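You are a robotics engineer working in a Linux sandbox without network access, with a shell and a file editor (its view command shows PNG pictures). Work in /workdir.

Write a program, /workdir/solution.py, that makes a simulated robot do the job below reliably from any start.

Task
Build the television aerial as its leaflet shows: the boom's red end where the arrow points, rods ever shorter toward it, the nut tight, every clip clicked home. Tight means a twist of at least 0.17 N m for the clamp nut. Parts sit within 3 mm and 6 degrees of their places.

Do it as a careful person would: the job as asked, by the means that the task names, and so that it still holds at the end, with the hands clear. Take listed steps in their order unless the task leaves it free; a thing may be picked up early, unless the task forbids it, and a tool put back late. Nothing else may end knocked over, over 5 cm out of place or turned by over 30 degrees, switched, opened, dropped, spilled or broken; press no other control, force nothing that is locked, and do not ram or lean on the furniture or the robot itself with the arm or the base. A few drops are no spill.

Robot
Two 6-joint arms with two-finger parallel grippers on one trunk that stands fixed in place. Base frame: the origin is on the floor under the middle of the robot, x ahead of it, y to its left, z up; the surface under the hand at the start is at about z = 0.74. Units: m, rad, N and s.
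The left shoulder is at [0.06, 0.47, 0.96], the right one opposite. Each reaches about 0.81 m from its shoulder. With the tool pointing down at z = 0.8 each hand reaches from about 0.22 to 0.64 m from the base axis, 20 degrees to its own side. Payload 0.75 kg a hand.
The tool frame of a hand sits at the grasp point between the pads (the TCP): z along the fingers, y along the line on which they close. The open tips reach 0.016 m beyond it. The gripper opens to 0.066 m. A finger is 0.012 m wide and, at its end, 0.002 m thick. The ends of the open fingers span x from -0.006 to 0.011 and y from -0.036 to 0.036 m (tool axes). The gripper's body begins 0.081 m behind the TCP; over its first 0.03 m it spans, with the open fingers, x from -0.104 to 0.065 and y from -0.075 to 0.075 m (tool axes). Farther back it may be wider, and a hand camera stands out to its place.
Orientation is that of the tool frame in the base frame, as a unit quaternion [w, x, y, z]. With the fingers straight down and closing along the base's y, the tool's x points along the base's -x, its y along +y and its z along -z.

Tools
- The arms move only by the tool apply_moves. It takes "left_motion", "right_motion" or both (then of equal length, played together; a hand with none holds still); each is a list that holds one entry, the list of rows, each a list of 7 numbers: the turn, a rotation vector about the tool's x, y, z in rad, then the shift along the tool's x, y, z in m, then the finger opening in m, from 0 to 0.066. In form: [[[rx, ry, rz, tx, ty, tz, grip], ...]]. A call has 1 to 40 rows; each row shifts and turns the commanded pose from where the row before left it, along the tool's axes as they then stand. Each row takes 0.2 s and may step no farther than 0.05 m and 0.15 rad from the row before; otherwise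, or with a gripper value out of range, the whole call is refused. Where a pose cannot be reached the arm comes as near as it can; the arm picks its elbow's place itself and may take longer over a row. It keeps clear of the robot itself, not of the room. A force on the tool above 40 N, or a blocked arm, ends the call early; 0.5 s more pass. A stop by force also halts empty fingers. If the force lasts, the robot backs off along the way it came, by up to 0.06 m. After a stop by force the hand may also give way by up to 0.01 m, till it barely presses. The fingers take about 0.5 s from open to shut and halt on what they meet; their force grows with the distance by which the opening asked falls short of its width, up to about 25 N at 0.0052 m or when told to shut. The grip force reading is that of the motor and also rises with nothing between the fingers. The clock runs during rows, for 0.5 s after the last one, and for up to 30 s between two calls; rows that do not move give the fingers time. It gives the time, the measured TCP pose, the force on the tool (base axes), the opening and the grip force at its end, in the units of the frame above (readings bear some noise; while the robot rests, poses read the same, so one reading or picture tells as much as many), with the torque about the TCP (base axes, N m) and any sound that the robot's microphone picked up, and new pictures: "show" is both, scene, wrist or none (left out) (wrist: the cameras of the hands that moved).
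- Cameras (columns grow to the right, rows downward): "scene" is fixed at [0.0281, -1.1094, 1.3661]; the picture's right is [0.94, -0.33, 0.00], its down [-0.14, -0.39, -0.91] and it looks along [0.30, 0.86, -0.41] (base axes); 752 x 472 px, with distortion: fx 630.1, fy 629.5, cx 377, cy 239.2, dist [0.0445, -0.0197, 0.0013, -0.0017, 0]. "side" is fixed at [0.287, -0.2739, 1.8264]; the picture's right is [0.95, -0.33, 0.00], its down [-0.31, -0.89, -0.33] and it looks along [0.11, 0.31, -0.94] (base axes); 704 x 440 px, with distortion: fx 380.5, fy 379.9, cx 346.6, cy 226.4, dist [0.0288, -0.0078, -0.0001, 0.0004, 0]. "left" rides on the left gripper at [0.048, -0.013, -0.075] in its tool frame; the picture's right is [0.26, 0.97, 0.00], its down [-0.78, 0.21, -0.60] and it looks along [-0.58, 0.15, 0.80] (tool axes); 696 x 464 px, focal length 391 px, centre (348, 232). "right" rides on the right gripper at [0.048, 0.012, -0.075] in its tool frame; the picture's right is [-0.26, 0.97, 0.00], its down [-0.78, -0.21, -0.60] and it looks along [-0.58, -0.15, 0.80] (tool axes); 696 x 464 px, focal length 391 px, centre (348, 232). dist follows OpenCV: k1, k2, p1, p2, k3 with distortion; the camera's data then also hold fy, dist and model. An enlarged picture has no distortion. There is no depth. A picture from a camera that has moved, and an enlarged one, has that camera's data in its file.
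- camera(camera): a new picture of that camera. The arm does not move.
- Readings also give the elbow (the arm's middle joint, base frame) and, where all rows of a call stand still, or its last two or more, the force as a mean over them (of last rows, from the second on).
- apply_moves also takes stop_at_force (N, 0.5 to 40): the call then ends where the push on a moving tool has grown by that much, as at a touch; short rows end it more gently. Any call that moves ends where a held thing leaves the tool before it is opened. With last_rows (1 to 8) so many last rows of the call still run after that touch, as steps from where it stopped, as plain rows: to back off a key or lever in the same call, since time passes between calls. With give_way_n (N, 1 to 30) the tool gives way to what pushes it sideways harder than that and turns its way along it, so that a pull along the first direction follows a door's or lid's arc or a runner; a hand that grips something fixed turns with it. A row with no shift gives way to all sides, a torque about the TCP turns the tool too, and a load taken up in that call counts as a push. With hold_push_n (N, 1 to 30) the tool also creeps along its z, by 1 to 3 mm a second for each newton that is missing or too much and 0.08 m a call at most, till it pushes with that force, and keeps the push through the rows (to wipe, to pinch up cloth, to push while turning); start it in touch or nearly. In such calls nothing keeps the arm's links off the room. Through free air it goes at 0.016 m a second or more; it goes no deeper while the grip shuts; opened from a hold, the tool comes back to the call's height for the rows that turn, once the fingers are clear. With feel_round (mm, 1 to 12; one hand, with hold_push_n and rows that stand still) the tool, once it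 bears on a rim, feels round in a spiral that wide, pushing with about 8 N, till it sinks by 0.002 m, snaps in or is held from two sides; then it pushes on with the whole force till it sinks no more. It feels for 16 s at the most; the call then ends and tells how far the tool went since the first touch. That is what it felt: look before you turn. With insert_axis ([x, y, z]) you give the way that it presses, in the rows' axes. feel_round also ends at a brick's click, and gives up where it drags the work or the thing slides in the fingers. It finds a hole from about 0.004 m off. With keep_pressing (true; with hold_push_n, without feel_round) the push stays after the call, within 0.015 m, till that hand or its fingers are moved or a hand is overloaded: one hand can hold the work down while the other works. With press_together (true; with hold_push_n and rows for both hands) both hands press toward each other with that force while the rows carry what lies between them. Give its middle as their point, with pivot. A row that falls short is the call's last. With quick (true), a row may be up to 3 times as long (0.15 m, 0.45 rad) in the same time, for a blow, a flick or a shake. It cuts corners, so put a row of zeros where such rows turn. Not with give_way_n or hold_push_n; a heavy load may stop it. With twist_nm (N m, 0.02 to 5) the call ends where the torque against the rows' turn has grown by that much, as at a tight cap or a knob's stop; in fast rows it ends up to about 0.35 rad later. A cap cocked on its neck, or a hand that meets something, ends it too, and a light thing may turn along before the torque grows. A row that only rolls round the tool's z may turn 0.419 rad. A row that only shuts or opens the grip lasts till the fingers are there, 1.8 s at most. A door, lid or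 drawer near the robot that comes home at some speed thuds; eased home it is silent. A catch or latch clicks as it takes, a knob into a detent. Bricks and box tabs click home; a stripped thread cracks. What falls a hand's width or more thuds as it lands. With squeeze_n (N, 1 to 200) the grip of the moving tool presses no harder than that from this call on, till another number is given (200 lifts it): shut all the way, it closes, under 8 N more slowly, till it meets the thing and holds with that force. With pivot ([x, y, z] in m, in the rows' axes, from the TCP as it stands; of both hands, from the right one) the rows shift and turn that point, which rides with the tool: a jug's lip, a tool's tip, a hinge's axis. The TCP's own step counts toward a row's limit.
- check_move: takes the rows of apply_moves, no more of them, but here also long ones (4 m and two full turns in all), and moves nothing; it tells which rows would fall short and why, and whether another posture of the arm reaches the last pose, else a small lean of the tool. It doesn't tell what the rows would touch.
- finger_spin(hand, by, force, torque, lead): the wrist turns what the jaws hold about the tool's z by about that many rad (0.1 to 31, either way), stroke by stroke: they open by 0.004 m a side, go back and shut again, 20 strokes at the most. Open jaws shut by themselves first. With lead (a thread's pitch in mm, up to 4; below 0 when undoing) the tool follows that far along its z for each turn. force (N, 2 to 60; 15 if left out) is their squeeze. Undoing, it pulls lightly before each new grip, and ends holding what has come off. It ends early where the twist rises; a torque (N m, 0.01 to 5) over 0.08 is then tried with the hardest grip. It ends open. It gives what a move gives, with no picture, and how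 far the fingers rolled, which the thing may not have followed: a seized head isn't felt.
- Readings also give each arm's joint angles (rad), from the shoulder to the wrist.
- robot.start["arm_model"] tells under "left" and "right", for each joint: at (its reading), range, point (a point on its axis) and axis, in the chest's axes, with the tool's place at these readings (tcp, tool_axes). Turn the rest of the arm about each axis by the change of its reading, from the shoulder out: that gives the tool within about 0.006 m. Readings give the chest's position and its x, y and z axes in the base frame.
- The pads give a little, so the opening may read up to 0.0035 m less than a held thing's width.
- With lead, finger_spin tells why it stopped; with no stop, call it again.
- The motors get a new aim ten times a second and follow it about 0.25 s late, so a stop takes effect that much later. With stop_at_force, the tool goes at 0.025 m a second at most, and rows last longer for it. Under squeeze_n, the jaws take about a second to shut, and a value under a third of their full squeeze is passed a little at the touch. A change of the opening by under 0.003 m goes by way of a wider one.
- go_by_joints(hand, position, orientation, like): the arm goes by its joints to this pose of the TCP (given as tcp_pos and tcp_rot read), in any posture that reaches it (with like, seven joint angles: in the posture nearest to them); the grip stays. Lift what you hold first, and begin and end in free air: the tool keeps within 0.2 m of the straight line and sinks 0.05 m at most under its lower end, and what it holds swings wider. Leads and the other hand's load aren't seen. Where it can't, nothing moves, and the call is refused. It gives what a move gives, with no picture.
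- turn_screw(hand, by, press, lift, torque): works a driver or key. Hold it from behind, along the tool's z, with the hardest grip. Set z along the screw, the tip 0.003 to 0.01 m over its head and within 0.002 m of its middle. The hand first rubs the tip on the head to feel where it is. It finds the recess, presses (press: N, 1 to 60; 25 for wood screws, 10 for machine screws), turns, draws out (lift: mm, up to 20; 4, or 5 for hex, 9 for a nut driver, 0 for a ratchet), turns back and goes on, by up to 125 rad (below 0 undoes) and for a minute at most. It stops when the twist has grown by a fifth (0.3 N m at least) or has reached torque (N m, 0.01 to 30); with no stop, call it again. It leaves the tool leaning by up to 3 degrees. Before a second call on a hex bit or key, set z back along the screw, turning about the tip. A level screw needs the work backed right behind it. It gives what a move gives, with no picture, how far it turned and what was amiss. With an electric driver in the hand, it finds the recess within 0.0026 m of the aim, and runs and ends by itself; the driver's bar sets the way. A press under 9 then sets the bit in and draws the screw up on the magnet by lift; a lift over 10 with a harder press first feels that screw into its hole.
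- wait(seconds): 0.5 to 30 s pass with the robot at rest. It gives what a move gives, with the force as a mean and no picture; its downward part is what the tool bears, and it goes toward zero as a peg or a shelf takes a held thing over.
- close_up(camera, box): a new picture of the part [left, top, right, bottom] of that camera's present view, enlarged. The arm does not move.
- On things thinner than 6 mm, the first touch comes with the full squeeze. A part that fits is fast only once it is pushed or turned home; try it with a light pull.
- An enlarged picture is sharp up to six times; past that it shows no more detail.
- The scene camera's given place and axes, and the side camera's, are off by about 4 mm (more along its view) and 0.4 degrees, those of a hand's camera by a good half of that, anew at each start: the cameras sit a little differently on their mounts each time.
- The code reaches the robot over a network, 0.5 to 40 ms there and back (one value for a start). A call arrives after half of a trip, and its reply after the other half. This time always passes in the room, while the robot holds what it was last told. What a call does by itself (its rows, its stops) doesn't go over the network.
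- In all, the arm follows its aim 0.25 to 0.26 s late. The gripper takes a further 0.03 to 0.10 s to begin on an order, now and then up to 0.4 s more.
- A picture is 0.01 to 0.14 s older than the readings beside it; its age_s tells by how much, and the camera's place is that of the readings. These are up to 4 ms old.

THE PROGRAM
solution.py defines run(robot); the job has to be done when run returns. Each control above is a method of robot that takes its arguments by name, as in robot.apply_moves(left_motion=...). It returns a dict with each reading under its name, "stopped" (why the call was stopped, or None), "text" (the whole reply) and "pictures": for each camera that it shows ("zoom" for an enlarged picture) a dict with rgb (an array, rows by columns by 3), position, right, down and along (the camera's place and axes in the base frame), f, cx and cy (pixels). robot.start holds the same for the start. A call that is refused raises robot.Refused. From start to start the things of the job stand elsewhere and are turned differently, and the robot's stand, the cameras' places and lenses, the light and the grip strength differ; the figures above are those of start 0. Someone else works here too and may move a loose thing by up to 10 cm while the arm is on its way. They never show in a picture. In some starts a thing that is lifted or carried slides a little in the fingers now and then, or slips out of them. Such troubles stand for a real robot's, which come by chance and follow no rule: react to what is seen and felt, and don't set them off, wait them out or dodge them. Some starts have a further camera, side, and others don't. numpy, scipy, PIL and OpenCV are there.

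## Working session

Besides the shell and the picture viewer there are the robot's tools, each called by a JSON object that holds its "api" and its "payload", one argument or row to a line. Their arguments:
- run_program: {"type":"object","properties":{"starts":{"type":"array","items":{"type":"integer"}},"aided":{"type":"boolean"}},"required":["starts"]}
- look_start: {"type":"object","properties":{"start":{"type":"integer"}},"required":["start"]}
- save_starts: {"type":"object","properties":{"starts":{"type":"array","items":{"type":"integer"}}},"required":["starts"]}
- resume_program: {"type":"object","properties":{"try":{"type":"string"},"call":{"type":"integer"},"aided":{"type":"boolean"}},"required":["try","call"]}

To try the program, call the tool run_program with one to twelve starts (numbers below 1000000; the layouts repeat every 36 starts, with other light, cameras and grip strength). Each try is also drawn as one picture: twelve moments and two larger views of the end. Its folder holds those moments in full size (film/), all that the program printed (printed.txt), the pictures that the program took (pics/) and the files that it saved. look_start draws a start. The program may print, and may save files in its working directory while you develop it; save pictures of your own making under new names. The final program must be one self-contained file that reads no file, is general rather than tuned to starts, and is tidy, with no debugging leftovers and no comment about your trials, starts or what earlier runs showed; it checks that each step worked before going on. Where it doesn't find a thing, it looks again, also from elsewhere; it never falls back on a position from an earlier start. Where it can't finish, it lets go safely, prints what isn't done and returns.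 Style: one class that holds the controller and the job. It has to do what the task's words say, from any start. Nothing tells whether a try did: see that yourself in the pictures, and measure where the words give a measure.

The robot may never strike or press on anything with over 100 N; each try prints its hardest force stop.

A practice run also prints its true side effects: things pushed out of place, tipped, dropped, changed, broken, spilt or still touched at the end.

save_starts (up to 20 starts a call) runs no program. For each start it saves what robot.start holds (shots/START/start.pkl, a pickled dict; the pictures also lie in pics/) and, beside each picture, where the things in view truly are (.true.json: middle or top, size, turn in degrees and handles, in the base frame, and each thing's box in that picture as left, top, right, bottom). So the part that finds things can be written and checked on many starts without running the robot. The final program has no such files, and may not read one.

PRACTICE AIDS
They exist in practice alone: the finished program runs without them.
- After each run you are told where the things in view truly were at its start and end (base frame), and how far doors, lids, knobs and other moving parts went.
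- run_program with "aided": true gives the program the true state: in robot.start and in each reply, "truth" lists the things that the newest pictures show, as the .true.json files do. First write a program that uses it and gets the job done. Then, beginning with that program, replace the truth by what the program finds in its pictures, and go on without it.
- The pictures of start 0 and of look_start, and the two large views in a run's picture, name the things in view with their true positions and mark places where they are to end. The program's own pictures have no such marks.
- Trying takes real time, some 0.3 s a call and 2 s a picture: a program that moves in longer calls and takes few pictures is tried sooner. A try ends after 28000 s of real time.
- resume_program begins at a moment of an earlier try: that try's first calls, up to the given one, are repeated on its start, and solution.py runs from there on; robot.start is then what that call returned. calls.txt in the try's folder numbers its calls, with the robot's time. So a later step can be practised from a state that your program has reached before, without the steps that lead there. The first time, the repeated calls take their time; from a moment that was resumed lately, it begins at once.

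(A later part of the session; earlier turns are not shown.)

```bash
cd /workdir && cat src/60_plan.py src/65_foot.py
```

```text
    # ------------------------------------------------- what is where, and room

    def put(self, part, pose):
        """Notes where a part is, and with it all that is fitted to it."""
        part.pose = pose
        for other in self.parts.values():
            if other.base == part.name and other.fitting is not None:
                self.put(other, pose @ other.fitting)

    def family(self, part):
        """A part and all that is fitted to it."""
        return [part] + [member for other in self.parts.values()
                         if other.base == part.name and other.fitting is not None for member in self.family(other)]

    def whole_shape(self, part):
        family = self.family(part)
        if len(family) == 1:
            return part.shape
        return shape_of(*[moved(piece, inverse(part.pose) @ member.pose) for member in family for piece in member.pieces])

    def bodies(self, *without):
        """The shape and pose of each thing that has been found, but for these. The fixtures may be grazed."""
        names = [part.name for part in without]
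        return [(thing.shape, shifted(thing.pose, -Z * GRAZE * (thing.name in self.fixtures)))
                for thing in (*self.parts.values(), *self.fixtures.values())
                if thing.pose is not None and thing.name not in names]

    def top(self, *without):
        """The height of the highest thing on the bench, but for these."""
        return max([self.table + 0.09] + [apply(pose, shape.skin)[:, 2].max() for shape, pose in self.bodies(*without)])

    def relief(self, bodies):
        """The height of these bodies over each cell of the bench."""
        heights = np.zeros(BENCH.shape[:2], np.float32)
        solids = [apply(pose, corners) for shape, pose in bodies for corners in shape.corners]
        for corners in sorted(solids, key=lambda corners: corners[:, 2].max()):
            outline = cv2.convexHull(np.int32(np.column_stack(cells_of(corners)[::-1])))
            cv2.fillConvexPoly(heights, outline, max(corners[:, 2].max() - self.table, MM))
        return heights

    def floors(self, points, margin):
        """The least and the greatest height of the floor within a margin of each point."""
        floor = self.relief([(fixture.shape, fixture.pose) for fixture in self.fixtures.values()])
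        return -widened(-floor, margin)[cells_of(points)], widened(floor, margin)[cells_of(points)]

    def home(self, part, site):
        """The pose of a part in the finished aerial, with the foot at a site."""
        if part.base is None:
            return site
        return self.home(self.parts[part.base], site) @ (part.seat if part.fitting is None else part.fitting)

    def seats(self, part, site):
        """All the poses at which a part is home."""
        return np.array([self.home(part, site) @ frame(axes=turn(Z * angle)) for angle in part.turns])

    def hand_gap(self, tool, opening, bodies):
        """The least distance of the hand from these bodies, up to a limit."""
        hand, gap = [*self.fingers(tool, opening), (PALM, tool)], 0.012
        for shape, pose in hand:
            for body in bodies:
                apart = np.linalg.norm(apply(pose, shape.centre) - apply(body[1], body[0].centre))
                if apart < shape.radius + body[0].radius:
                    gap = gap_between((shape, pose), body, gap)
        return gap

    def way_in(self, tool, opening, bodies):
        """The least distance of the hand from these bodies and from the bench, as it comes in to a pose."""
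        fingers, palm = lowest_of_hand(tool, opening)
        gap = min(fingers + GRAZE - self.table, palm - self.table)
        for back, width in ((0, opening), (0.012, opening), (0.03, opening), (HOVER, OPEN)):
            if gap > 0:
                gap = min(gap, self.hand_gap(tool @ frame(-Z * back), width, bodies))
        return gap

    # -------------------------------------------------------------- planning

    def strain(self, poses, grips):
        """How awkward it is to hold a part at each pose with each grip; infinite where that cannot be done."""
        arms, tools = list(self.arms.values()), poses[..., None, :, :] @ grips.tool
        positions = tools[..., :3, 3] - np.array([arm.shoulder for arm in arms])[grips.hand]
        spare = REACH - np.linalg.norm(positions - tools[..., :3, 2] * WRIST + 0.03 * Z, axis=-1)
        lean, costs = np.pi - tilt(tools), np.full(tools.shape[:-2], np.inf)
        chosen = np.nonzero((spare > 0.008) & (lean < 1.25))
        if len(chosen[0]):
            zeros = np.array([arm.calibration[:6] for arm in arms])[grips.hand[chosen[-1]]]
            joints = wrap(solve_joints(positions[chosen], tools[chosen][:, :3, :3]) - zeros)
            room = np.minimum(joints - JOINT_LOW, JOINT_HIGH - joints).min(1)
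            fingers, palm = lowest_of_hand(tools[chosen], grips.width[chosen[-1]] + 0.006)
            cost = (lean[chosen] / 0.45) ** 2 + 2 * np.exp(-spare[chosen] / 0.02) + 3 * np.exp(-np.abs(room) / 0.07)
            costs[chosen] = np.where((room > 0.04) & (np.minimum(fingers + GRAZE, palm) > self.table), cost, np.inf)
        return costs

    @staticmethod
    def cheap_grips(grips, costs, count=None):
        """The cheapest of these grips that have a finite cost, with that cost."""
        order = np.argsort(costs)[:count]
        return pick(Record(**{**vars(grips), "cost": costs}), order[np.isfinite(costs[order])])

    def pickups(self, part):
        """The grips with which the arms can reach a part where it is. Those that have failed cost more."""
        grips = part.grips
        costs = grips.cost + self.strain(part.pose, grips)
        for grip in part.spoiled:
            costs += 1.5 * (grips.hand == grip.hand) * (np.abs(grips.tool - grip.tool).max((1, 2)) < 0.3)
        return self.cheap_grips(grips, costs)

    @staticmethod
    def crowding(gap):
        return 3 * np.exp(-gap / 0.002) if gap > 0 else np.inf

    def approach(self, part, grip, others):
        """What the lack of room costs when a part is gripped where it is, and the best opening to come in with."""
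        tool = part.pose @ grip.tool
        if min(self.hand_gap(tool, grip.width + 0.004, [(part.shape, part.pose)]),
               self.hand_gap(tool, grip.width - 0.002, others)) < 0:
            return np.inf, OPEN
        cost, spare = min((self.crowding(self.way_in(tool, grip.width + spare, others)) + cost, spare)
                          for spare, cost in ((0.018, 0), (0.012, 0.3), (0.007, 1)))
        gap = self.hand_gap(tool, OPEN, [(SURROUNDINGS, frame([0, self.station, self.table]))])
        return cost + 300 * max(0.01 - gap, 0), grip.width + spare

    def cheapest(self, part, grips, goals, costs, further=None):
        """The best grip and goal for which the hand is clear at both ends, given their other costs, if any.

        What a goal costs beyond that may be told by a function of its number."""
        others, best, openings, beyond = self.bodies(*self.family(part)), None, {}, set()
        for count in range(300 if costs.size else 0):
            row, column = np.unravel_index(costs.argmin(), costs.shape)
            if costs[row, column] + 0.3 + 0.02 * count + 0.05 * len(beyond) ** 2 >= (best.cost if best else np.inf):
                break
            grip = pick(grips, column)
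            if column not in openings:
                cost, openings[column] = self.approach(part, grip, others)
                costs[:, column] += cost
                continue
            cost = self.crowding(self.way_in(goals[row] @ grip.tool, grip.width + 0.006, others))
            if further and row not in beyond and cost < np.inf:
                beyond.add(row)
                more = further(row)
                costs[np.linalg.norm(goals[:, :3, 3] - goals[row, :3, 3], axis=1) < 0.03] += 0.2 * np.clip(more, 0, 10)
                costs[row] += more
            cost, costs[row, column] = cost + costs[row, column], np.inf
            if cost < (best.cost if best else np.inf):
                best = Record(cost=cost, arm=self.arms[HANDS[grip.hand]], grip=grip, opening=openings[column],
                              goal=goals[row], rest=None, number=row)
        return best

    def plan(self, part, seats):
        """The best way to take a part straight to one of its seats, if any."""
        grips = self.pickups(part)
        grips = pick(grips, grips.seats)
        return self.cheapest(part, grips, seats, grips.cost + 2 * self.strain(seats, grips))

    @staticmethod
    def standing(part, axes, tip=np.zeros(3)):
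        """The pose of a part that stands at the origin with these axes, or is tipped from there over an edge."""
        points = part.shape.skin @ axes.T
        edge = points[(points @ turn(tip)[2]).argmin()]
        return frame(edge * [1, 1, 0] - turn(tip) @ edge, turn(tip) @ axes)

    def places(self, part, rest, keep_out):
        """Free spots with a level floor for a part at rest, and a cost for how hemmed in each is."""
        points = apply(rest, part.shape.skin[::len(part.shape.skin) // 150 + 1])
        if part.name == "boom":
            spots = self.fixtures["cradle"].pose @ spread_over([0], np.arange(-3, 4) * 0.025, (-np.pi / 2, np.pi / 2))
            spots[:, 2, 3] += FLOORS[-1]
        else:
            spots = self.fixtures["cradle"].pose @ spread_over(
                np.arange(-3, 14) * 0.025, np.arange(-18, 19) * 0.025, np.radians(np.arange(0, 360, 30)))
            (low, high), base = self.floors(apply_each(spots, points), 0.01), points[:, 2] < 0.003
            level = high[:, base].max(1)
            spots[:, 2, 3] += level
            spots = spots[(low[:, base].min(1) > level - MM) & ((high - points[:, 2]).max(1) < level + MM)]
        taken = self.relief(self.bodies(*self.family(part), *self.fixtures.values()))
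        if keep_out:
            taken, spots = taken + keep_out.floor, spots[~keep_out.air[cells_of(spots[:, :3, 3])]]
        taken += (BENCH[..., 0] < 0.25) | (BENCH[..., 0] > 0.635) | (np.abs(BENCH[..., 1] - self.station) > 0.46)
        room = cv2.distanceTransform(np.uint8(taken == 0), cv2.DIST_L2, 5) * CELL
        gaps = room[cells_of(apply_each(spots, points))].min(1)
        spots, gaps = spots[gaps > 0.008], gaps[gaps > 0.008]
        return spots, 2 * np.exp(-gaps / 0.012) + 2 * np.exp(-room[cells_of(spots[:, :3, 3])] / 0.025)

    def prospects(self, part, poses, seats, bodies):
        """A hopeful guess at what it costs to bring a part from each of these poses to its seat."""
        grips = pick(part.grips, part.grips.seats)
        costs = grips.cost + 2 * self.strain(seats, grips)
        for column in np.argsort(costs.min(0))[:80]:
            tool, width = seats[costs[:, column].argmin()] @ grips.tool[column], grips.width[column]
            costs[:, column] += self.crowding(self.way_in(tool, width + 0.006, bodies)) - 100
        grips = self.cheap_grips(grips, np.where(costs.min(0) < 0, costs.min(0) + 100, np.inf), 24)
        direct = (grips.cost + self.strain(poses, grips)).min(1, initial=np.inf)
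        return np.minimum(direct, self.detour(poses, seats))

    @staticmethod
    def detour(poses, seats):
        """A guess at the cost of a part that will have to be set down once more on its way."""
        return 22 + 10 * tilt(poses) + 30 * np.linalg.norm(poses[..., :2, 3] - seats[0, :2, 3], axis=-1)

    def outlook(self, part, seats, supposed):
        """What it would cost to bring a part to its seat, if the parts were at the poses supposed."""
        actual = {name: self.parts[name].pose for name in supposed}
        for name, pose in supposed.items():
            self.parts[name].pose = pose
        plan, cost = self.plan(part, seats), self.detour(part.pose, seats)
        if not plan:
            grips = self.pickups(part)
            plan_in_place = self.cheapest(part, grips, part.pose[None], grips.cost[None].copy())
            cost += plan_in_place.cost if plan_in_place else np.inf
        for name, pose in actual.items():
            self.parts[name].pose = pose
        return min(plan.cost, cost) if plan else cost

    def stage(self, part, seats, keep_out=None):
        """The best way to set a part down where it can be taken to its seat from, if any.

        It can be kept out of cells on the floor and in the air, and be placed with a view to the future."""
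        grips, plans = self.pickups(part), []
        lying = turn(lean_of(part.pose)) @ part.pose[:3, :3]
        future = keep_out.future if keep_out else {}
        others = [] if keep_out else self.bodies(*self.family(part))

        def further(row):
            return self.outlook(part, seats, {**future, part.name: rests[row]}) - hopes[row]

        for axes in (np.eye(3), lying)[:1 + (lying[2, 2] < 0.5)]:
            rest = self.standing(part, axes)
            spots, crowded = self.places(part, rest, keep_out)
            if not len(spots):
                continue
            rests = spots @ rest
            hopes = self.prospects(part, rests, seats, others)
            for tip in [np.zeros(3), *(part.tips if axes[2, 2] > lying[2, 2] + 0.5 else ())]:
                held = self.standing(part, axes, tip)
                lean = np.pi - tilt(held @ grips.tool)
                fingers, palm = lowest_of_hand(held @ grips.tool, grips.width + 0.006)
                usable = (lean < 1.25) & (np.minimum(fingers + GRAZE, palm) > self.table - spots[:, 2, 3].max())
                some = pick(grips, np.argsort(np.where(usable, grips.cost + (lean / 0.45) ** 2, np.inf))[:min(usable.sum(), 60)])
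                costs = some.cost + self.strain(spots @ held, some) + (hopes + crowded + 50 * tip @ tip)[:, None]
                if costs.min(initial=np.inf) < min([plan.cost for plan in plans], default=np.inf):
                    plan = self.cheapest(part, some, spots @ held, costs, further)
                    if plan:
                        plan.rest = rests[plan.number]
                        plans.append(plan)
        return min(plans, key=lambda plan: plan.cost, default=None)

    def level(self, part):
        """Makes a part's height agree with the floor that it lies on."""
        points = apply(part.pose, part.shape.skin)
        most, least = (points[:, 2] - self.table - self.floors(points, 0.004)).min(1)
        excess = np.clip(0, least, most)
        self.put(part, shifted(part.pose, -Z * excess * (abs(excess) < 0.009)))

    def route(self, part):
        """The next step on a part's way: to its seat if that is easy enough, else to a better place on the bench."""
        self.level(part)
        seats = self.seats(part, self.parts["foot"].pose)
        direct = self.plan(part, seats)
        if direct and direct.cost < 12:
            return direct
        staged = self.stage(part, seats)
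        if direct and not (staged and staged.cost + 6 < direct.cost):
            return direct
        if not staged:
            raise RuntimeError(f"no arm can get at the {part.name}")
        return staged

    # ------------------------------------------------------- placing the foot

    def foot_gaps(self, poses, thing):
        """How far the foot's plate is from a thing, at each of these level poses."""
        points = apply(thing.pose, thing.shape.skin[::len(thing.shape.skin) // 200 + 1])
        places = poses[..., 0, 3] + 1j * poses[..., 1, 3]
        local = np.complex64(points[:, 0] + 1j * points[:, 1] - places[..., None])
        local *= np.exp(-1j * heading(poses))[..., None]
        length, width, _ = self.parts["foot"].shape.high
        return np.maximum(np.abs(local.real) - length, np.abs(local.imag) - width).min(-1)

    def in_the_way(self, paths, thing, margin):
        """Whether the foot closes in on a thing along each of these paths."""
        gaps = self.foot_gaps(paths, thing)
        return gaps.min(-1) < np.minimum(margin, gaps[..., 0] - 0.002)

    def site_costs(self, poses, margin):
        """How poor a site to build at each pose of the foot is.

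        The arrow points left, and the foot is as far left as the right hand still gets over knob and nut."""
        spans = np.linalg.norm((poses @ self.parts["knob"].seat)[:, :2, 3] - self.arms["right"].shoulder[:2], axis=1)
        costs = ((np.maximum(spans - 0.55, 0) / 0.015) ** 2 + (wrap(heading(poses) - 1.53) / 0.15) ** 2
                 - 30 * poses[:, 1, 3] + 20 * poses[:, 0, 3])
        for fixture in self.fixtures.values():
            costs += 1000 * np.maximum(margin - self.foot_gaps(poses, fixture), 0)
        return costs

    def sites(self):
        """The good sites to build at, the best first, and their costs."""
        poses = spread_over(np.arange(0.39, 0.54, 0.005), np.arange(-0.16, 0.02, 0.01), np.radians((80, 85, 90, 95)))
        poses[:, 2, 3] = self.table
        costs = self.site_costs(poses, 0.014)
        order = np.argsort(costs)[:(costs < costs.min() + 1.2).sum()]
        return poses[order], costs[order]

    def next_leg(self, sites, site_costs, stuck):
        """The best slide of the foot to one of the sites, or to where that is easier from, if any."""
        foot = self.parts["foot"]
        goals = spread_over(np.arange(0.42, 0.57, 0.02), np.arange(-0.15, 0.16, 0.03) + self.station / 2,
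                            [*np.radians(np.arange(0, 360, 15)), heading(foot.pose)])
        yaws = np.abs(wrap(heading(goals) - heading(sites[0])))
        spun = np.stack([goals @ frame(axes=turn(Z * angle)) for angle in np.radians(range(0, 180, 30))], 1)
        hemmed = np.any([self.foot_gaps(spun, fixture).min(1) < 0.008 for fixture in self.fixtures.values()], 0)
        distances = np.linalg.norm(goals[:, :2, 3] - sites[0, :2, 3], axis=1)
        costs = np.r_[site_costs - site_costs[0], 14 + 8 * yaws + 40 * distances + 10 * hemmed * (yaws > 0.3)]
        goals = np.concatenate([sites, goals])
        goals[:, 2, 3] = foot.pose[2, 3]
        for thing in (*self.fixtures.values(), *stuck):
            clear = ~self.in_the_way(glide(foot.pose, goals), thing, 0.008)
            goals, costs = goals[clear], costs[clear]
        paths = glide(foot.pose, goals)
        costs[np.abs(goals - foot.pose).max((1, 2)) < 0.03] += 10
        for part in self.loose_parts():
            costs += 2 * self.in_the_way(paths, part, 0.01)
        grips = self.pickups(foot)
        return self.cheapest(foot, grips, goals, grips.cost + self.strain(paths[:, 1:], grips).max(1) + costs[:, None])

    def loose_parts(self):
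        """The parts that lie on the bench, the largest first."""
        parts = [part for part in self.parts.values() if part.base and part.pose is not None and part.fitting is None]
        return sorted(parts, key=lambda part: -part.shape.radius)

    def keep_out(self, part, site, swept):
        """Where a part should not lie: in the foot's way, or under what will have been built when its turn comes."""
        earlier = list(self.parts.values())[:list(self.parts).index(part.name)]
        future = {other.name: self.home(other, site) for other in earlier}
        built = self.relief([(other.shape, future[other.name]) for other in earlier])
        return Record(floor=widened(swept, 0.008), air=widened(built, 0.035) > 0, future=future)

    def foot_step(self):
        """The next step in bringing the foot to a site and clearing that: a part and its plan, or none when done."""
        foot, (sites, costs), stuck = self.parts["foot"], self.sites(), []
        there = self.site_costs(foot.pose[None], 0.0)[0] < costs[0] + 2.5
        while True:
            leg = None if there else self.next_leg(sites, costs, stuck)
            if not (leg or there):
                raise RuntimeError("the foot cannot be drawn to where the arms can build on it")
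            path = glide(foot.pose, (leg.goal if leg else foot.pose)[None])[0]
            site = path[-1] if self.site_costs(path[-1:], 0.0)[0] < costs[0] + 2.5 else sites[0]
            swept = self.relief([(foot.shape, pose) for pose in (*path, *glide(path[-1], site[None])[0])])
            for part in self.loose_parts():
                blocks, keep_out = leg and self.in_the_way(path, part, 0.01), self.keep_out(part, site, swept)
                needs_cradle = part.name == "boom" and tilt(part.pose) > 0.8
                if blocks or needs_cradle or keep_out.air[cells_of(apply(part.pose, part.shape.centre))]:
                    self.level(part)
                    plan = self.stage(part, self.seats(part, site), keep_out)
                    if plan:
                        return part, plan
                    if blocks:
                        stuck.append(part)
                        break
            else:
                return (foot, leg) if leg else None
```

```bash
cd /workdir && cat src/70_handle.py src/80_job.py exp/devbase.py
```

```text
    # -------------------------------------------------------------- handling

    def travel(self, arm, goal, opening=None, via=(), pace=0.042, **options):
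        """Goes up over everything, across, and down to the goal."""
        for other in self.arms.values():
            if other is not arm and not other.parked:
                self.park(other)
        self.cross(arm, goal, opening, via, pace, **options)

    def cross(self, arm, goal, opening=None, via=(), pace=0.042, **options):
        carried = self.family(arm.held) if arm.held else []
        points = np.vstack([np.zeros(3), *[apply(inverse(arm.tool) @ part.pose, part.shape.skin) for part in carried]])
        last = self.joints_for(arm, goal)
        tools = np.array([self.tool_pose(arm, joints) for joints in np.linspace(arm.joints, last, 9)])
        lowest = np.min([*lowest_of_hand(tools, OPEN), apply_each(tools, points)[..., 2].min(1)], 0)
        height = self.top(*carried) + (tools[:, 2, 3] - lowest).max() + 0.03
        goals = [shifted(pose, Z * max(height - pose[2, 3], 0)) for pose in (arm.tool, *via, goal)]
        self.move(arm, *goals, goal, opening=opening, pace=pace, **options)

    def carry(self, arm, goal):
        """Carries the held part to a pose. The boom is swung round over the middle of the bench."""
        tool, via = goal @ inverse(arm.hold), []
        if arm.held.name == "boom" and abs(wrap(heading(goal @ inverse(arm.held.pose)))) > 0.6:
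            via = [shifted(pose, X * (0.42 - pose[0, 3])) for pose in (arm.tool, tool)]
        self.travel(arm, tool, via=via, pace=0.03)

    def park(self, arm):
        self.cross(arm, frame([0.3, arm.side * 0.5, 1.02], DOWN))
        arm.parked = True

    def latest_view(self, arm):
        picture = self.reply["pictures"].get(arm.hand)
        return self.view_of(arm, picture) if picture else self.photograph(arm)

    def track(self, part, views, spread=0.003):
        """Measures a part anew, with all that is fitted to it, as it lies in the last of the views."""
        distance = np.linalg.norm(views[-1].camera[:3, 3] - part.pose[:3, 3])
        reach, lean = int(np.clip(2 * spread * views[-1].f / distance, 6, 24)), lean_of(part.pose)
        level = np.linalg.norm(lean) < 0.06
        weight = self.lying_weight(part, part.pose, [spread, spread, 0.002], 0.004 if level else 0.03, 0.06)
        found = self.fit(self.whole_shape(part), nudged(part.pose, np.r_[0, 0, 0, lean * level]), views, weight,
                         self.bodies(*self.family(part)), (reach, (reach + 3) // 2, 4, 3))
        self.note('track', part, found, difference(found.seen[-1], part.pose))  #DEV
        if found.met[-1] < 0.8 * part.landmark.score * (found.shown[-1] + 8):
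            part.lost = True
            raise RuntimeError(f"the {part.name} is not where it was")
        self.put(part, found.seen[-1])

    def measure_hold(self, arm, view):
        """Measures how the held part sits in the fingers, looking farther afield if it seems to have slid."""
        part, pad = arm.held, view.tool @ frame(arm.grip.pad)
        if arm.width < arm.grip.width - 0.005:
            raise RuntimeError(f"the {part.name} has slipped out of the fingers")

        def fit_from(x, z, angle):
            pose = pad @ frame((x, 0, z), turn(Y * angle)) @ inverse(pad) @ part.pose
            weight = weight_at(weight_of([0.0015, 0.0004, 0.0015], [0.01, 0.06, 0.01]), pad, pose)
            return self.fit(part.shape, pose, [view], weight, self.bodies(part), (12, 7, 4, 3), VIEW_SLACK / 10)

        found = fit_from(0, 0, 0)
        if found.score < max(part.landmark.score, 0.8 * arm.clarity):
            self.note('poor hold', part, found, np.zeros(1))  #DEV
            slid = max((fit_from(x, z, angle) for x in (-0.004, 0, 0.004) for z in (0, 0.004)
                        for angle in (-0.25, 0, 0.25)), key=lambda found: found.score)
            found = slid if slid.score > 1.15 * found.score else found
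        before = arm.hold  #DEV
        self.note('hold', part, found, difference(inverse(view.tool) @ found.pose, before))  #DEV
        if found.score < 0.7 * part.landmark.score:
            raise RuntimeError(f"the {part.name} is not in the fingers as it should be")
        arm.hold, arm.clarity = inverse(view.tool) @ found.pose, found.score
        self.put(part, found.pose)

    def grasp(self, part, plan):
        """Looks at a part from close by and grips it."""
        arm, grip = plan.arm, plan.grip
        self.travel(arm, part.pose @ grip.tool @ frame(-Z * HOVER), OPEN, show="wrist")
        views = [self.latest_view(arm)]
        self.track(part, views, 0.005)
        self.move(arm, part.pose @ grip.tool @ frame(-Z * 0.025), opening=plan.opening, pace=0.02, show="wrist")
        views.append(self.latest_view(arm))
        self.track(part, views, 0.002)
        part.spoiled.append(grip)
        self.settle(arm, part.pose @ grip.tool)
        self.set_opening(arm, 0, 2)
        self.say('gripped', part.name, arm.width * 1e3, grip.width * 1e3, self.reply[arm.hand + '_finger_force'])  #DEV
        if not -0.004 < arm.width - grip.width < 0.003:
            self.release(arm, max(plan.opening - arm.width, 0.008))
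            part.lost = True
            raise RuntimeError(f"the fingers did not close on the {part.name}")
        off = difference(inverse(arm.tool) @ part.pose @ grip.tool @ frame(grip.pad), frame(grip.pad))
        self.say('   off', off * 1e3)  #DEV
        arm.hold = nudged(frame(grip.pad), off * [1, 0, 1, 0, 1, 0]) @ inverse(grip.tool @ frame(grip.pad))
        arm.held, arm.grip, arm.source, arm.clarity = part, grip, part.pose, 0.0

    def take(self, part, plan):
        arm = plan.arm
        self.grasp(part, plan)
        self.move(arm, shifted(arm.tool, 0.04 * Z), pace=0.015, show="wrist")
        self.measure_hold(arm, self.latest_view(arm))

    def release(self, arm, spare=0.008):
        """Opens the fingers a little and draws them back."""
        self.relax(arm)
        arm.held = None
        self.set_opening(arm, arm.width + spare)
        self.move(arm, arm.tool @ frame(-Z * 0.03), pace=0.015)

    def step_back(self, arm):
        """Draws the open hand back until it has a good view of where it has been."""
        self.move(arm, arm.tool @ frame(-Z * 0.04), opening=OPEN, show="wrist")
        return self.latest_view(arm)

    def set_down(self, arm, goal, rest):
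        """Carries the held part to a pose on the bench, lets go, and looks whether it has come to rest as meant."""
        part = arm.held
        self.carry(arm, shifted(goal, 0.02 * Z))
        self.move(arm, shifted(goal, 0.008 * Z) @ inverse(arm.hold), pace=0.008, show="wrist")
        self.measure_hold(arm, self.latest_view(arm))
        self.move(arm, shifted(goal, -0.0025 * Z) @ inverse(arm.hold), pace=0.004, touching=True)
        self.put(part, shifted(rest, (part.pose - goal)[:3, 3] * [1, 1, 0]))
        resting = part.pose
        self.release(arm, 0.01)
        self.put(part, resting)
        self.track(part, [self.step_back(arm)], 0.005)

    def slide(self, foot, plan):
        """Draws the foot over the bench, bearing some of its weight."""
        arm = plan.arm
        self.grasp(foot, plan)
        path = [pose @ inverse(arm.hold) for pose in glide(foot.pose, plan.goal[None])[0]]
        self.move(arm, *[shifted(tool, 0.008 * Z) for tool in path], pace=0.008)
        self.say('slid', difference(path[-1], arm.tool) * 1e3)  #DEV
        self.move(arm, nudged(path[-1], difference(path[-1], arm.tool) * [1, 1, 0, 0, 0, 1]), pace=0.004)
        self.say('slid', difference(path[-1], arm.tool) * 1e3)  #DEV
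        self.leave_foot(arm)

    def leave_foot(self, arm):
        foot = arm.held
        self.release(arm, 0.012)
        self.put(foot, frame([*foot.pose[:2, 3], arm.source[2, 3]], turn(Z * heading(foot.pose))))
        self.track(foot, [self.step_back(arm)], 0.005)

    # --------------------------------------------------------------- seating

    def sight(self, arm, fitting, views):
        """Looks how far the held part is from its seat, in the seat's axes."""
        part, view = arm.held, self.latest_view(arm)
        self.measure_hold(arm, view)
        self.track(self.parts["foot"], [*views[-1:], view], 0.002 if views else 0.004)
        views.append(view)
        miss = difference(inverse(self.parts[part.base].pose @ fitting) @ part.pose, np.eye(4))
        self.say('sight', part.name, miss * 1e3)  #DEV
        return miss

    def over_seat(self, arm, fitting, height):
        """The tool pose that has the held part at a height over its seat."""
        return self.parts[arm.held.base].pose @ fitting @ frame(Z * height) @ inverse(arm.hold)

    def steer(self, arm, fitting, height, views):
        """Brings the held part to hang at a height over its seat, by sight."""
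        for _ in range(4):
            self.move(arm, self.over_seat(arm, fitting, height), pace=0.008)
            miss = self.sight(arm, fitting, views)
            if np.hypot(*miss[:2]) < 0.0016 and miss[2] - height < 0.003 and np.linalg.norm(miss[3:]) < 0.03:
                return
        if np.hypot(*miss[:2]) > 0.004 or np.linalg.norm(miss[3:]) > 0.08:
            raise RuntimeError(f"the {arm.held.name} cannot be brought over its seat")

    def bear(self, arm, goal, force, rows=3):
        """Aims at a pose, and beyond it by what each joint gives under a downward push on the held part."""
        joints = self.joints_for(arm, goal)
        moves = jacobian(joints)
        push = -Z * force
        give = (push @ moves[:3] + np.cross(goal[:3, :3] @ arm.hold[:3, 3], push) @ moves[3:]) / STIFFNESS
        path = [arm.joints + (joints + give - arm.joints) * (row + 1) / rows for row in range(rows)]
        self.follow({arm.hand: path}, touching=True)

    def clicked(self):
        return "snap" in self.heard or "click" in self.heard

    def insert(self, arm, fitting, views):
        """Lowers the held part into its seat and presses it home; says whether it got there."""
        part, depth = arm.held, max(arm.held.entry - 0.009, 0.0005)
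        self.steer(arm, fitting, part.entry + 0.007, views)
        self.move(arm, self.over_seat(arm, fitting, depth), pace=0.002, touching=True)
        goal = self.over_seat(arm, fitting, 0)
        miss = self.sight(arm, fitting, views)
        if not self.clicked() and (miss[2] > part.entry - 0.0025 or np.hypot(*miss[:2]) > 0.0025):
            return False
        if not part.push:
            return True
        if depth > 0.001:
            self.move(arm, goal, pace=0.003, touching=True)
        for force in range(2, part.push + 1, 2):
            if self.clicked():
                break
            self.bear(arm, goal, force)
            miss = self.sight(arm, fitting, views)
            if not part.clicks and miss[2] < 0.0015:
                break
        return (self.clicked() or not part.clicks) and np.abs(miss[:3]).max() < 0.003

    def seat(self, part, plan):
        """Takes a part to its seat, and lets go of it only when it is home."""
        arm, base, views = plan.arm, self.parts[part.base], []
        fitting = inverse(base.pose) @ plan.goal
        self.take(part, plan)
        self.carry(arm, shifted(plan.goal, Z * (part.entry + 0.025)))
        self.sight(arm, fitting, views)
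        self.heard = ""
        if not any(self.insert(arm, fitting, views) or self.clicked() for _ in range(8)):
            raise RuntimeError(f"the {part.name} does not go home")
        self.release(arm)
        view = self.step_back(arm)
        self.put(part, base.pose @ fitting)
        part.fitting = fitting
        self.track(self.parts["foot"], [view])
        found = self.fit(part.shape, part.pose, [view], weight_of(0.002, 0.03), self.bodies(part))
        self.note('check', part, found, difference(inverse(part.pose) @ found.pose, np.eye(4)))  #DEV

    # ------------------------------------------------------- turning the nut

    def roll(self, arm, angle, **options):
        """Turns the hand about its own axis; gives the torque about that."""
        self.follow({arm.hand: [arm.joints + np.eye(6)[5] * angle]}, touching=True, **options)
        return -np.dot(self.reply[arm.hand + "_wrist_torque"], arm.tool[:3, 2])

    def over_nut(self, arm, roll):
        """The upright tool pose that grips the nut, with the wrist rolled to this angle."""
        joints = self.joints_for(arm, self.parts["nut"].pose @ frame(Z * (0.0075 + FINGER_END), DOWN))
        return self.tool_pose(arm, np.r_[joints[:5], roll])

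    def tighten(self):
        """Screws the nut down, stroke by stroke, and then tightens it in small steps."""
        nut, foot, snug = self.parts["nut"], self.parts["foot"], False
        arm = min(self.arms.values(), key=lambda arm: np.linalg.norm(arm.shoulder - nut.pose[:3, 3]))
        self.travel(arm, self.over_nut(arm, -STROKE / 2) @ frame(-Z * 0.03), 0.034, show="wrist")
        for _ in range(18):
            self.track(foot, [self.latest_view(arm)])
            self.settle(arm, self.over_nut(arm, -STROKE / 2))
            self.set_opening(arm, 0, 2)
            if not 0.016 < arm.width < 0.024:
                raise RuntimeError("the fingers did not close on the nut")
            begun = arm.joints[5]
            if snug:
                torques = [self.roll(arm, 0.05)]
                while torques[-1] < SURELY_TIGHT and len(torques) < 16:
                    torques.append(self.roll(arm, 0.05))
                self.say('torques', np.array(torques) * 100)  #DEV
                self.tight, snug = max(torques) > TIGHT, False
            else:
                self.bear(arm, arm.tool, 2)
                torque = self.roll(arm, STROKE, twist_nm=0.12)
                snug = bool(self.reply["stopped"]) or torque > 0.15
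                self.say('stroke', arm.joints[5] - begun, torque, snug, arm.width * 1e3)  #DEV
            height = max(nut.fitting[2, 3] - PITCH * (arm.joints[5] - begun) / (2 * np.pi), nut.seat[2, 3] - THREAD)
            nut.fitting = frame(Z * height)
            self.relax(arm)
            self.set_opening(arm, 0.034)
            if self.tight:
                self.move(arm, arm.tool @ frame(-Z * 0.03), pace=0.015)
                view = self.step_back(arm)
                self.track(foot, [view])
                found = self.fit(nut.shape, nut.pose, [view], weight_of([0.001, 0.001, 0.004], 0.01), self.bodies(nut))
                self.note('check', nut, found, difference(found.pose, nut.pose))  #DEV
                return
            self.move(arm, self.over_nut(arm, -STROKE / 2) @ frame(-Z * 0.004), show="wrist")
        raise RuntimeError("the nut does not get tight")

    # --------------------------------------------------------------- the job

    def let_go(self):
        """Puts back whatever is still held, and opens the hands."""
        for arm in self.arms.values():
            part = arm.held
            if part and arm.width < arm.grip.width - 0.005:
                arm.held, part.lost = None, True
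            elif part and part.base is None:
                self.leave_foot(arm)
            elif part:
                self.carry(arm, shifted(arm.source, 0.02 * Z))
                self.move(arm, shifted(arm.source, -0.001 * Z) @ inverse(arm.hold), pace=0.004, touching=True)
                self.release(arm, 0.01)
                self.put(part, arm.source)
                self.track(part, [self.step_back(arm)], 0.005)
            if arm.opening < 0.001:
                self.release(arm, 0.02)

    def persist(self, step, *arguments):
        """Repeats a step until it says that it is done, putting things to rights after each trouble."""
        trouble = "it takes too many steps"
        for _ in range(TRIES):
            try:
                self.let_go()
                for part in self.parts.values():
                    if part.lost:
                        self.search(part)
                if step(*arguments):
                    return
            except (RuntimeError, self.robot.Refused) as error:
                trouble = str(error)
                self.say('TROUBLE', trouble)  #DEV
            self.save()  #DEV
        raise RuntimeError(trouble)

    def shift(self, part, plan):
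        """Moves a part to another place on the bench."""
        self.say('shift', part.name, plan.arm.hand, plan.cost, plan.goal[:3, 3] * 1e3, heading(plan.goal) * 57.3)  #DEV
        if part.base is None:
            self.slide(part, plan)
        else:
            self.take(part, plan)
            self.set_down(plan.arm, plan.goal, plan.rest)
        part.spoiled.clear()

    def set_foot(self):
        """One step toward having the foot at a clear site; says whether it is there."""
        step = self.foot_step()
        if step:
            self.shift(*step)
        return step is None

    def install(self, part):
        """One step toward having a part home; says whether it is."""
        if part.fitting is None:
            if part.pose is None:
                self.search(part)
            plan = self.route(part)
            if plan.rest is not None:
                self.shift(part, plan)
                return False
            self.say('seat', part.name, plan.arm.hand, plan.cost, (plan.goal @ plan.grip.tool)[:3, 2] * 100)  #DEV
            self.seat(part, plan)
        if part.name == "nut" and not self.tight:
            self.tighten()
        return True

    def build(self):
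        """Does the whole job, in the order of the leaflet."""
        _, *parts = self.parts.values()
        try:
            self.look_over()
            self.persist(self.set_foot)
            for part in parts:
                self.persist(self.install, part)
        except (RuntimeError, self.robot.Refused) as trouble:
            print("Stopped:", trouble)
        undone = [part.name for part in parts if part.fitting is None] + ["tightening the nut"] * (not self.tight)
        print("Not done: " + ", ".join(undone) if undone else "The aerial is built.")
        self.let_go()
        for arm in self.arms.values():
            self.park(arm)
import pickle, time, os, traceback
np.set_printoptions(precision=1, suppress=True, linewidth=220)
MUTABLE = ('pose', 'fitting', 'lost', 'spoiled', 'mirages')
class Dev(AerialBuilder):
    def __init__(self, robot, state=None):
        self.logf = open('log.txt', 'w'); self.nview = 0; self.t0 = time.time(); self.truth = {}; self.nfit = 0; self.restored = state is not None
        for d in ('views', 'fits', 'states'): os.makedirs(d, exist_ok=True)
        if state is None: return super().__init__(robot)
        self.robot = robot; self.heard = ''; self.parts = make_parts()
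        S = pickle.load(open(state, 'rb')); self.fixtures = make_fixtures()
        for n, d in S.pop('parts').items(): vars(self.parts[n]).update(d)
        for n, p in S.pop('fixtures').items(): self.fixtures[n].pose = p
        vars(self).update(S)
        for a in self.arms.values(): a.held = self.parts[a.held] if a.held else None
        self.read(robot.start)
    def look_over(self):
        if not self.restored:
            super().look_over(); self.save('found'); self.say('MISSING', [n for n, p in self.parts.items() if p.pose is None])
    def save(self, tag=''):
        S = {k: getattr(self, k) for k in ('table', 'station', 'tight', 'heard')}
        S['arms'] = {h: Record(**{**vars(a), 'held': a.held.name if a.held else None}) for h, a in self.arms.items()}
        S['parts'] = {n: {k: getattr(p, k) for k in MUTABLE} for n, p in self.parts.items()}
        S['fixtures'] = {n: f.pose for n, f in self.fixtures.items()}
        pickle.dump(S, open('states/%d.pkl' % self.robot._n, 'wb')); pickle.dump(S, open('state.pkl', 'wb')); self.say('SAVED', tag, 'real', int(time.time() - self.t0), 'cpu', int(time.process_time()))
    def seat(self, part, plan):
        super().seat(part, plan); self.save('DONE ' + part.name)
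    def say(self, *a):
        print('[%s c%d]' % (self.reply.get('time_s'), self.robot._n), *[('%.3g' % x if isinstance(x, float) else x) for x in a], file=self.logf, flush=True)
    def fit(self, shape, pose, views, weight, around=(), reaches=(9, 5, 3), slack=VIEW_SLACK):
        found = super().fit(shape, pose, views, weight, around, reaches, slack)
        found.last = (pose, [getattr(v, 'n', -1) for v in views], weight, reaches, slack)
        return found
    def note(self, what, part, found, step):
        pickle.dump((what, part.name, {n: (p.pose, p.fitting) for n, p in self.parts.items()}, found.last, found), open('fits/%d.pkl' % self.nfit, 'wb'))
        self.say(' f%d' % self.nfit, what, part.name, 'v', found.last[1][-2:], '%.2f of %d' % (found.met[-1] / (found.shown[-1] + 8) if what != 'find' else found.score, found.shown[-1]), step * 1e3); self.nfit += 1
    def read(self, reply):
        super().read(reply)
        with open('readings.txt', 'a') as f:
            for h, a in self.arms.items():
                if not a.parked: print('c%d' % self.robot._n, reply['time_s'], h[0], a.tool[:3, 3] * 1e3, 'F', np.array(reply[h + '_ft_force']), 'T', np.array(reply[h + '_wrist_torque']) * 100, 'q', np.degrees(a.joints), 'w %.1f %.0f' % (a.width * 1e3, reply[h + '_finger_force']), file=f)
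        for t in reply.get('truth', []): self.truth[t['name']] = t
        extra = [l for l in reply['text'].split('\n') if not l.startswith(('left_', 'right_', 'time_s', 'chest', 'stops so far')) and 'joints allow' not in l]
        if extra or reply['stopped']: self.say('   ROBOT', extra or reply['stopped'])
    def view_of(self, arm, picture):
        v = super().view_of(arm, picture); v.n = self.nview; self.nview += 1
        cv2.imwrite('views/%03d.png' % v.n, v.rgb[..., ::-1], [cv2.IMWRITE_PNG_COMPRESSION, 1])
        pickle.dump(dict(hand=arm.hand, joints=v.joints, width=v.width, f=v.f, centre=v.centre, call=self.robot._n), open('views/%03d.pkl' % v.n, 'wb'))
        return v
def at(x, y, z, d): return frame([x, y, z], turn(Z * np.radians(d)))
def whole(robot, state=None):
    B = Dev(robot, state)
    try: B.build()
    except Exception: B.say(traceback.format_exc()); print('CRASH')
    B.save('end')
```

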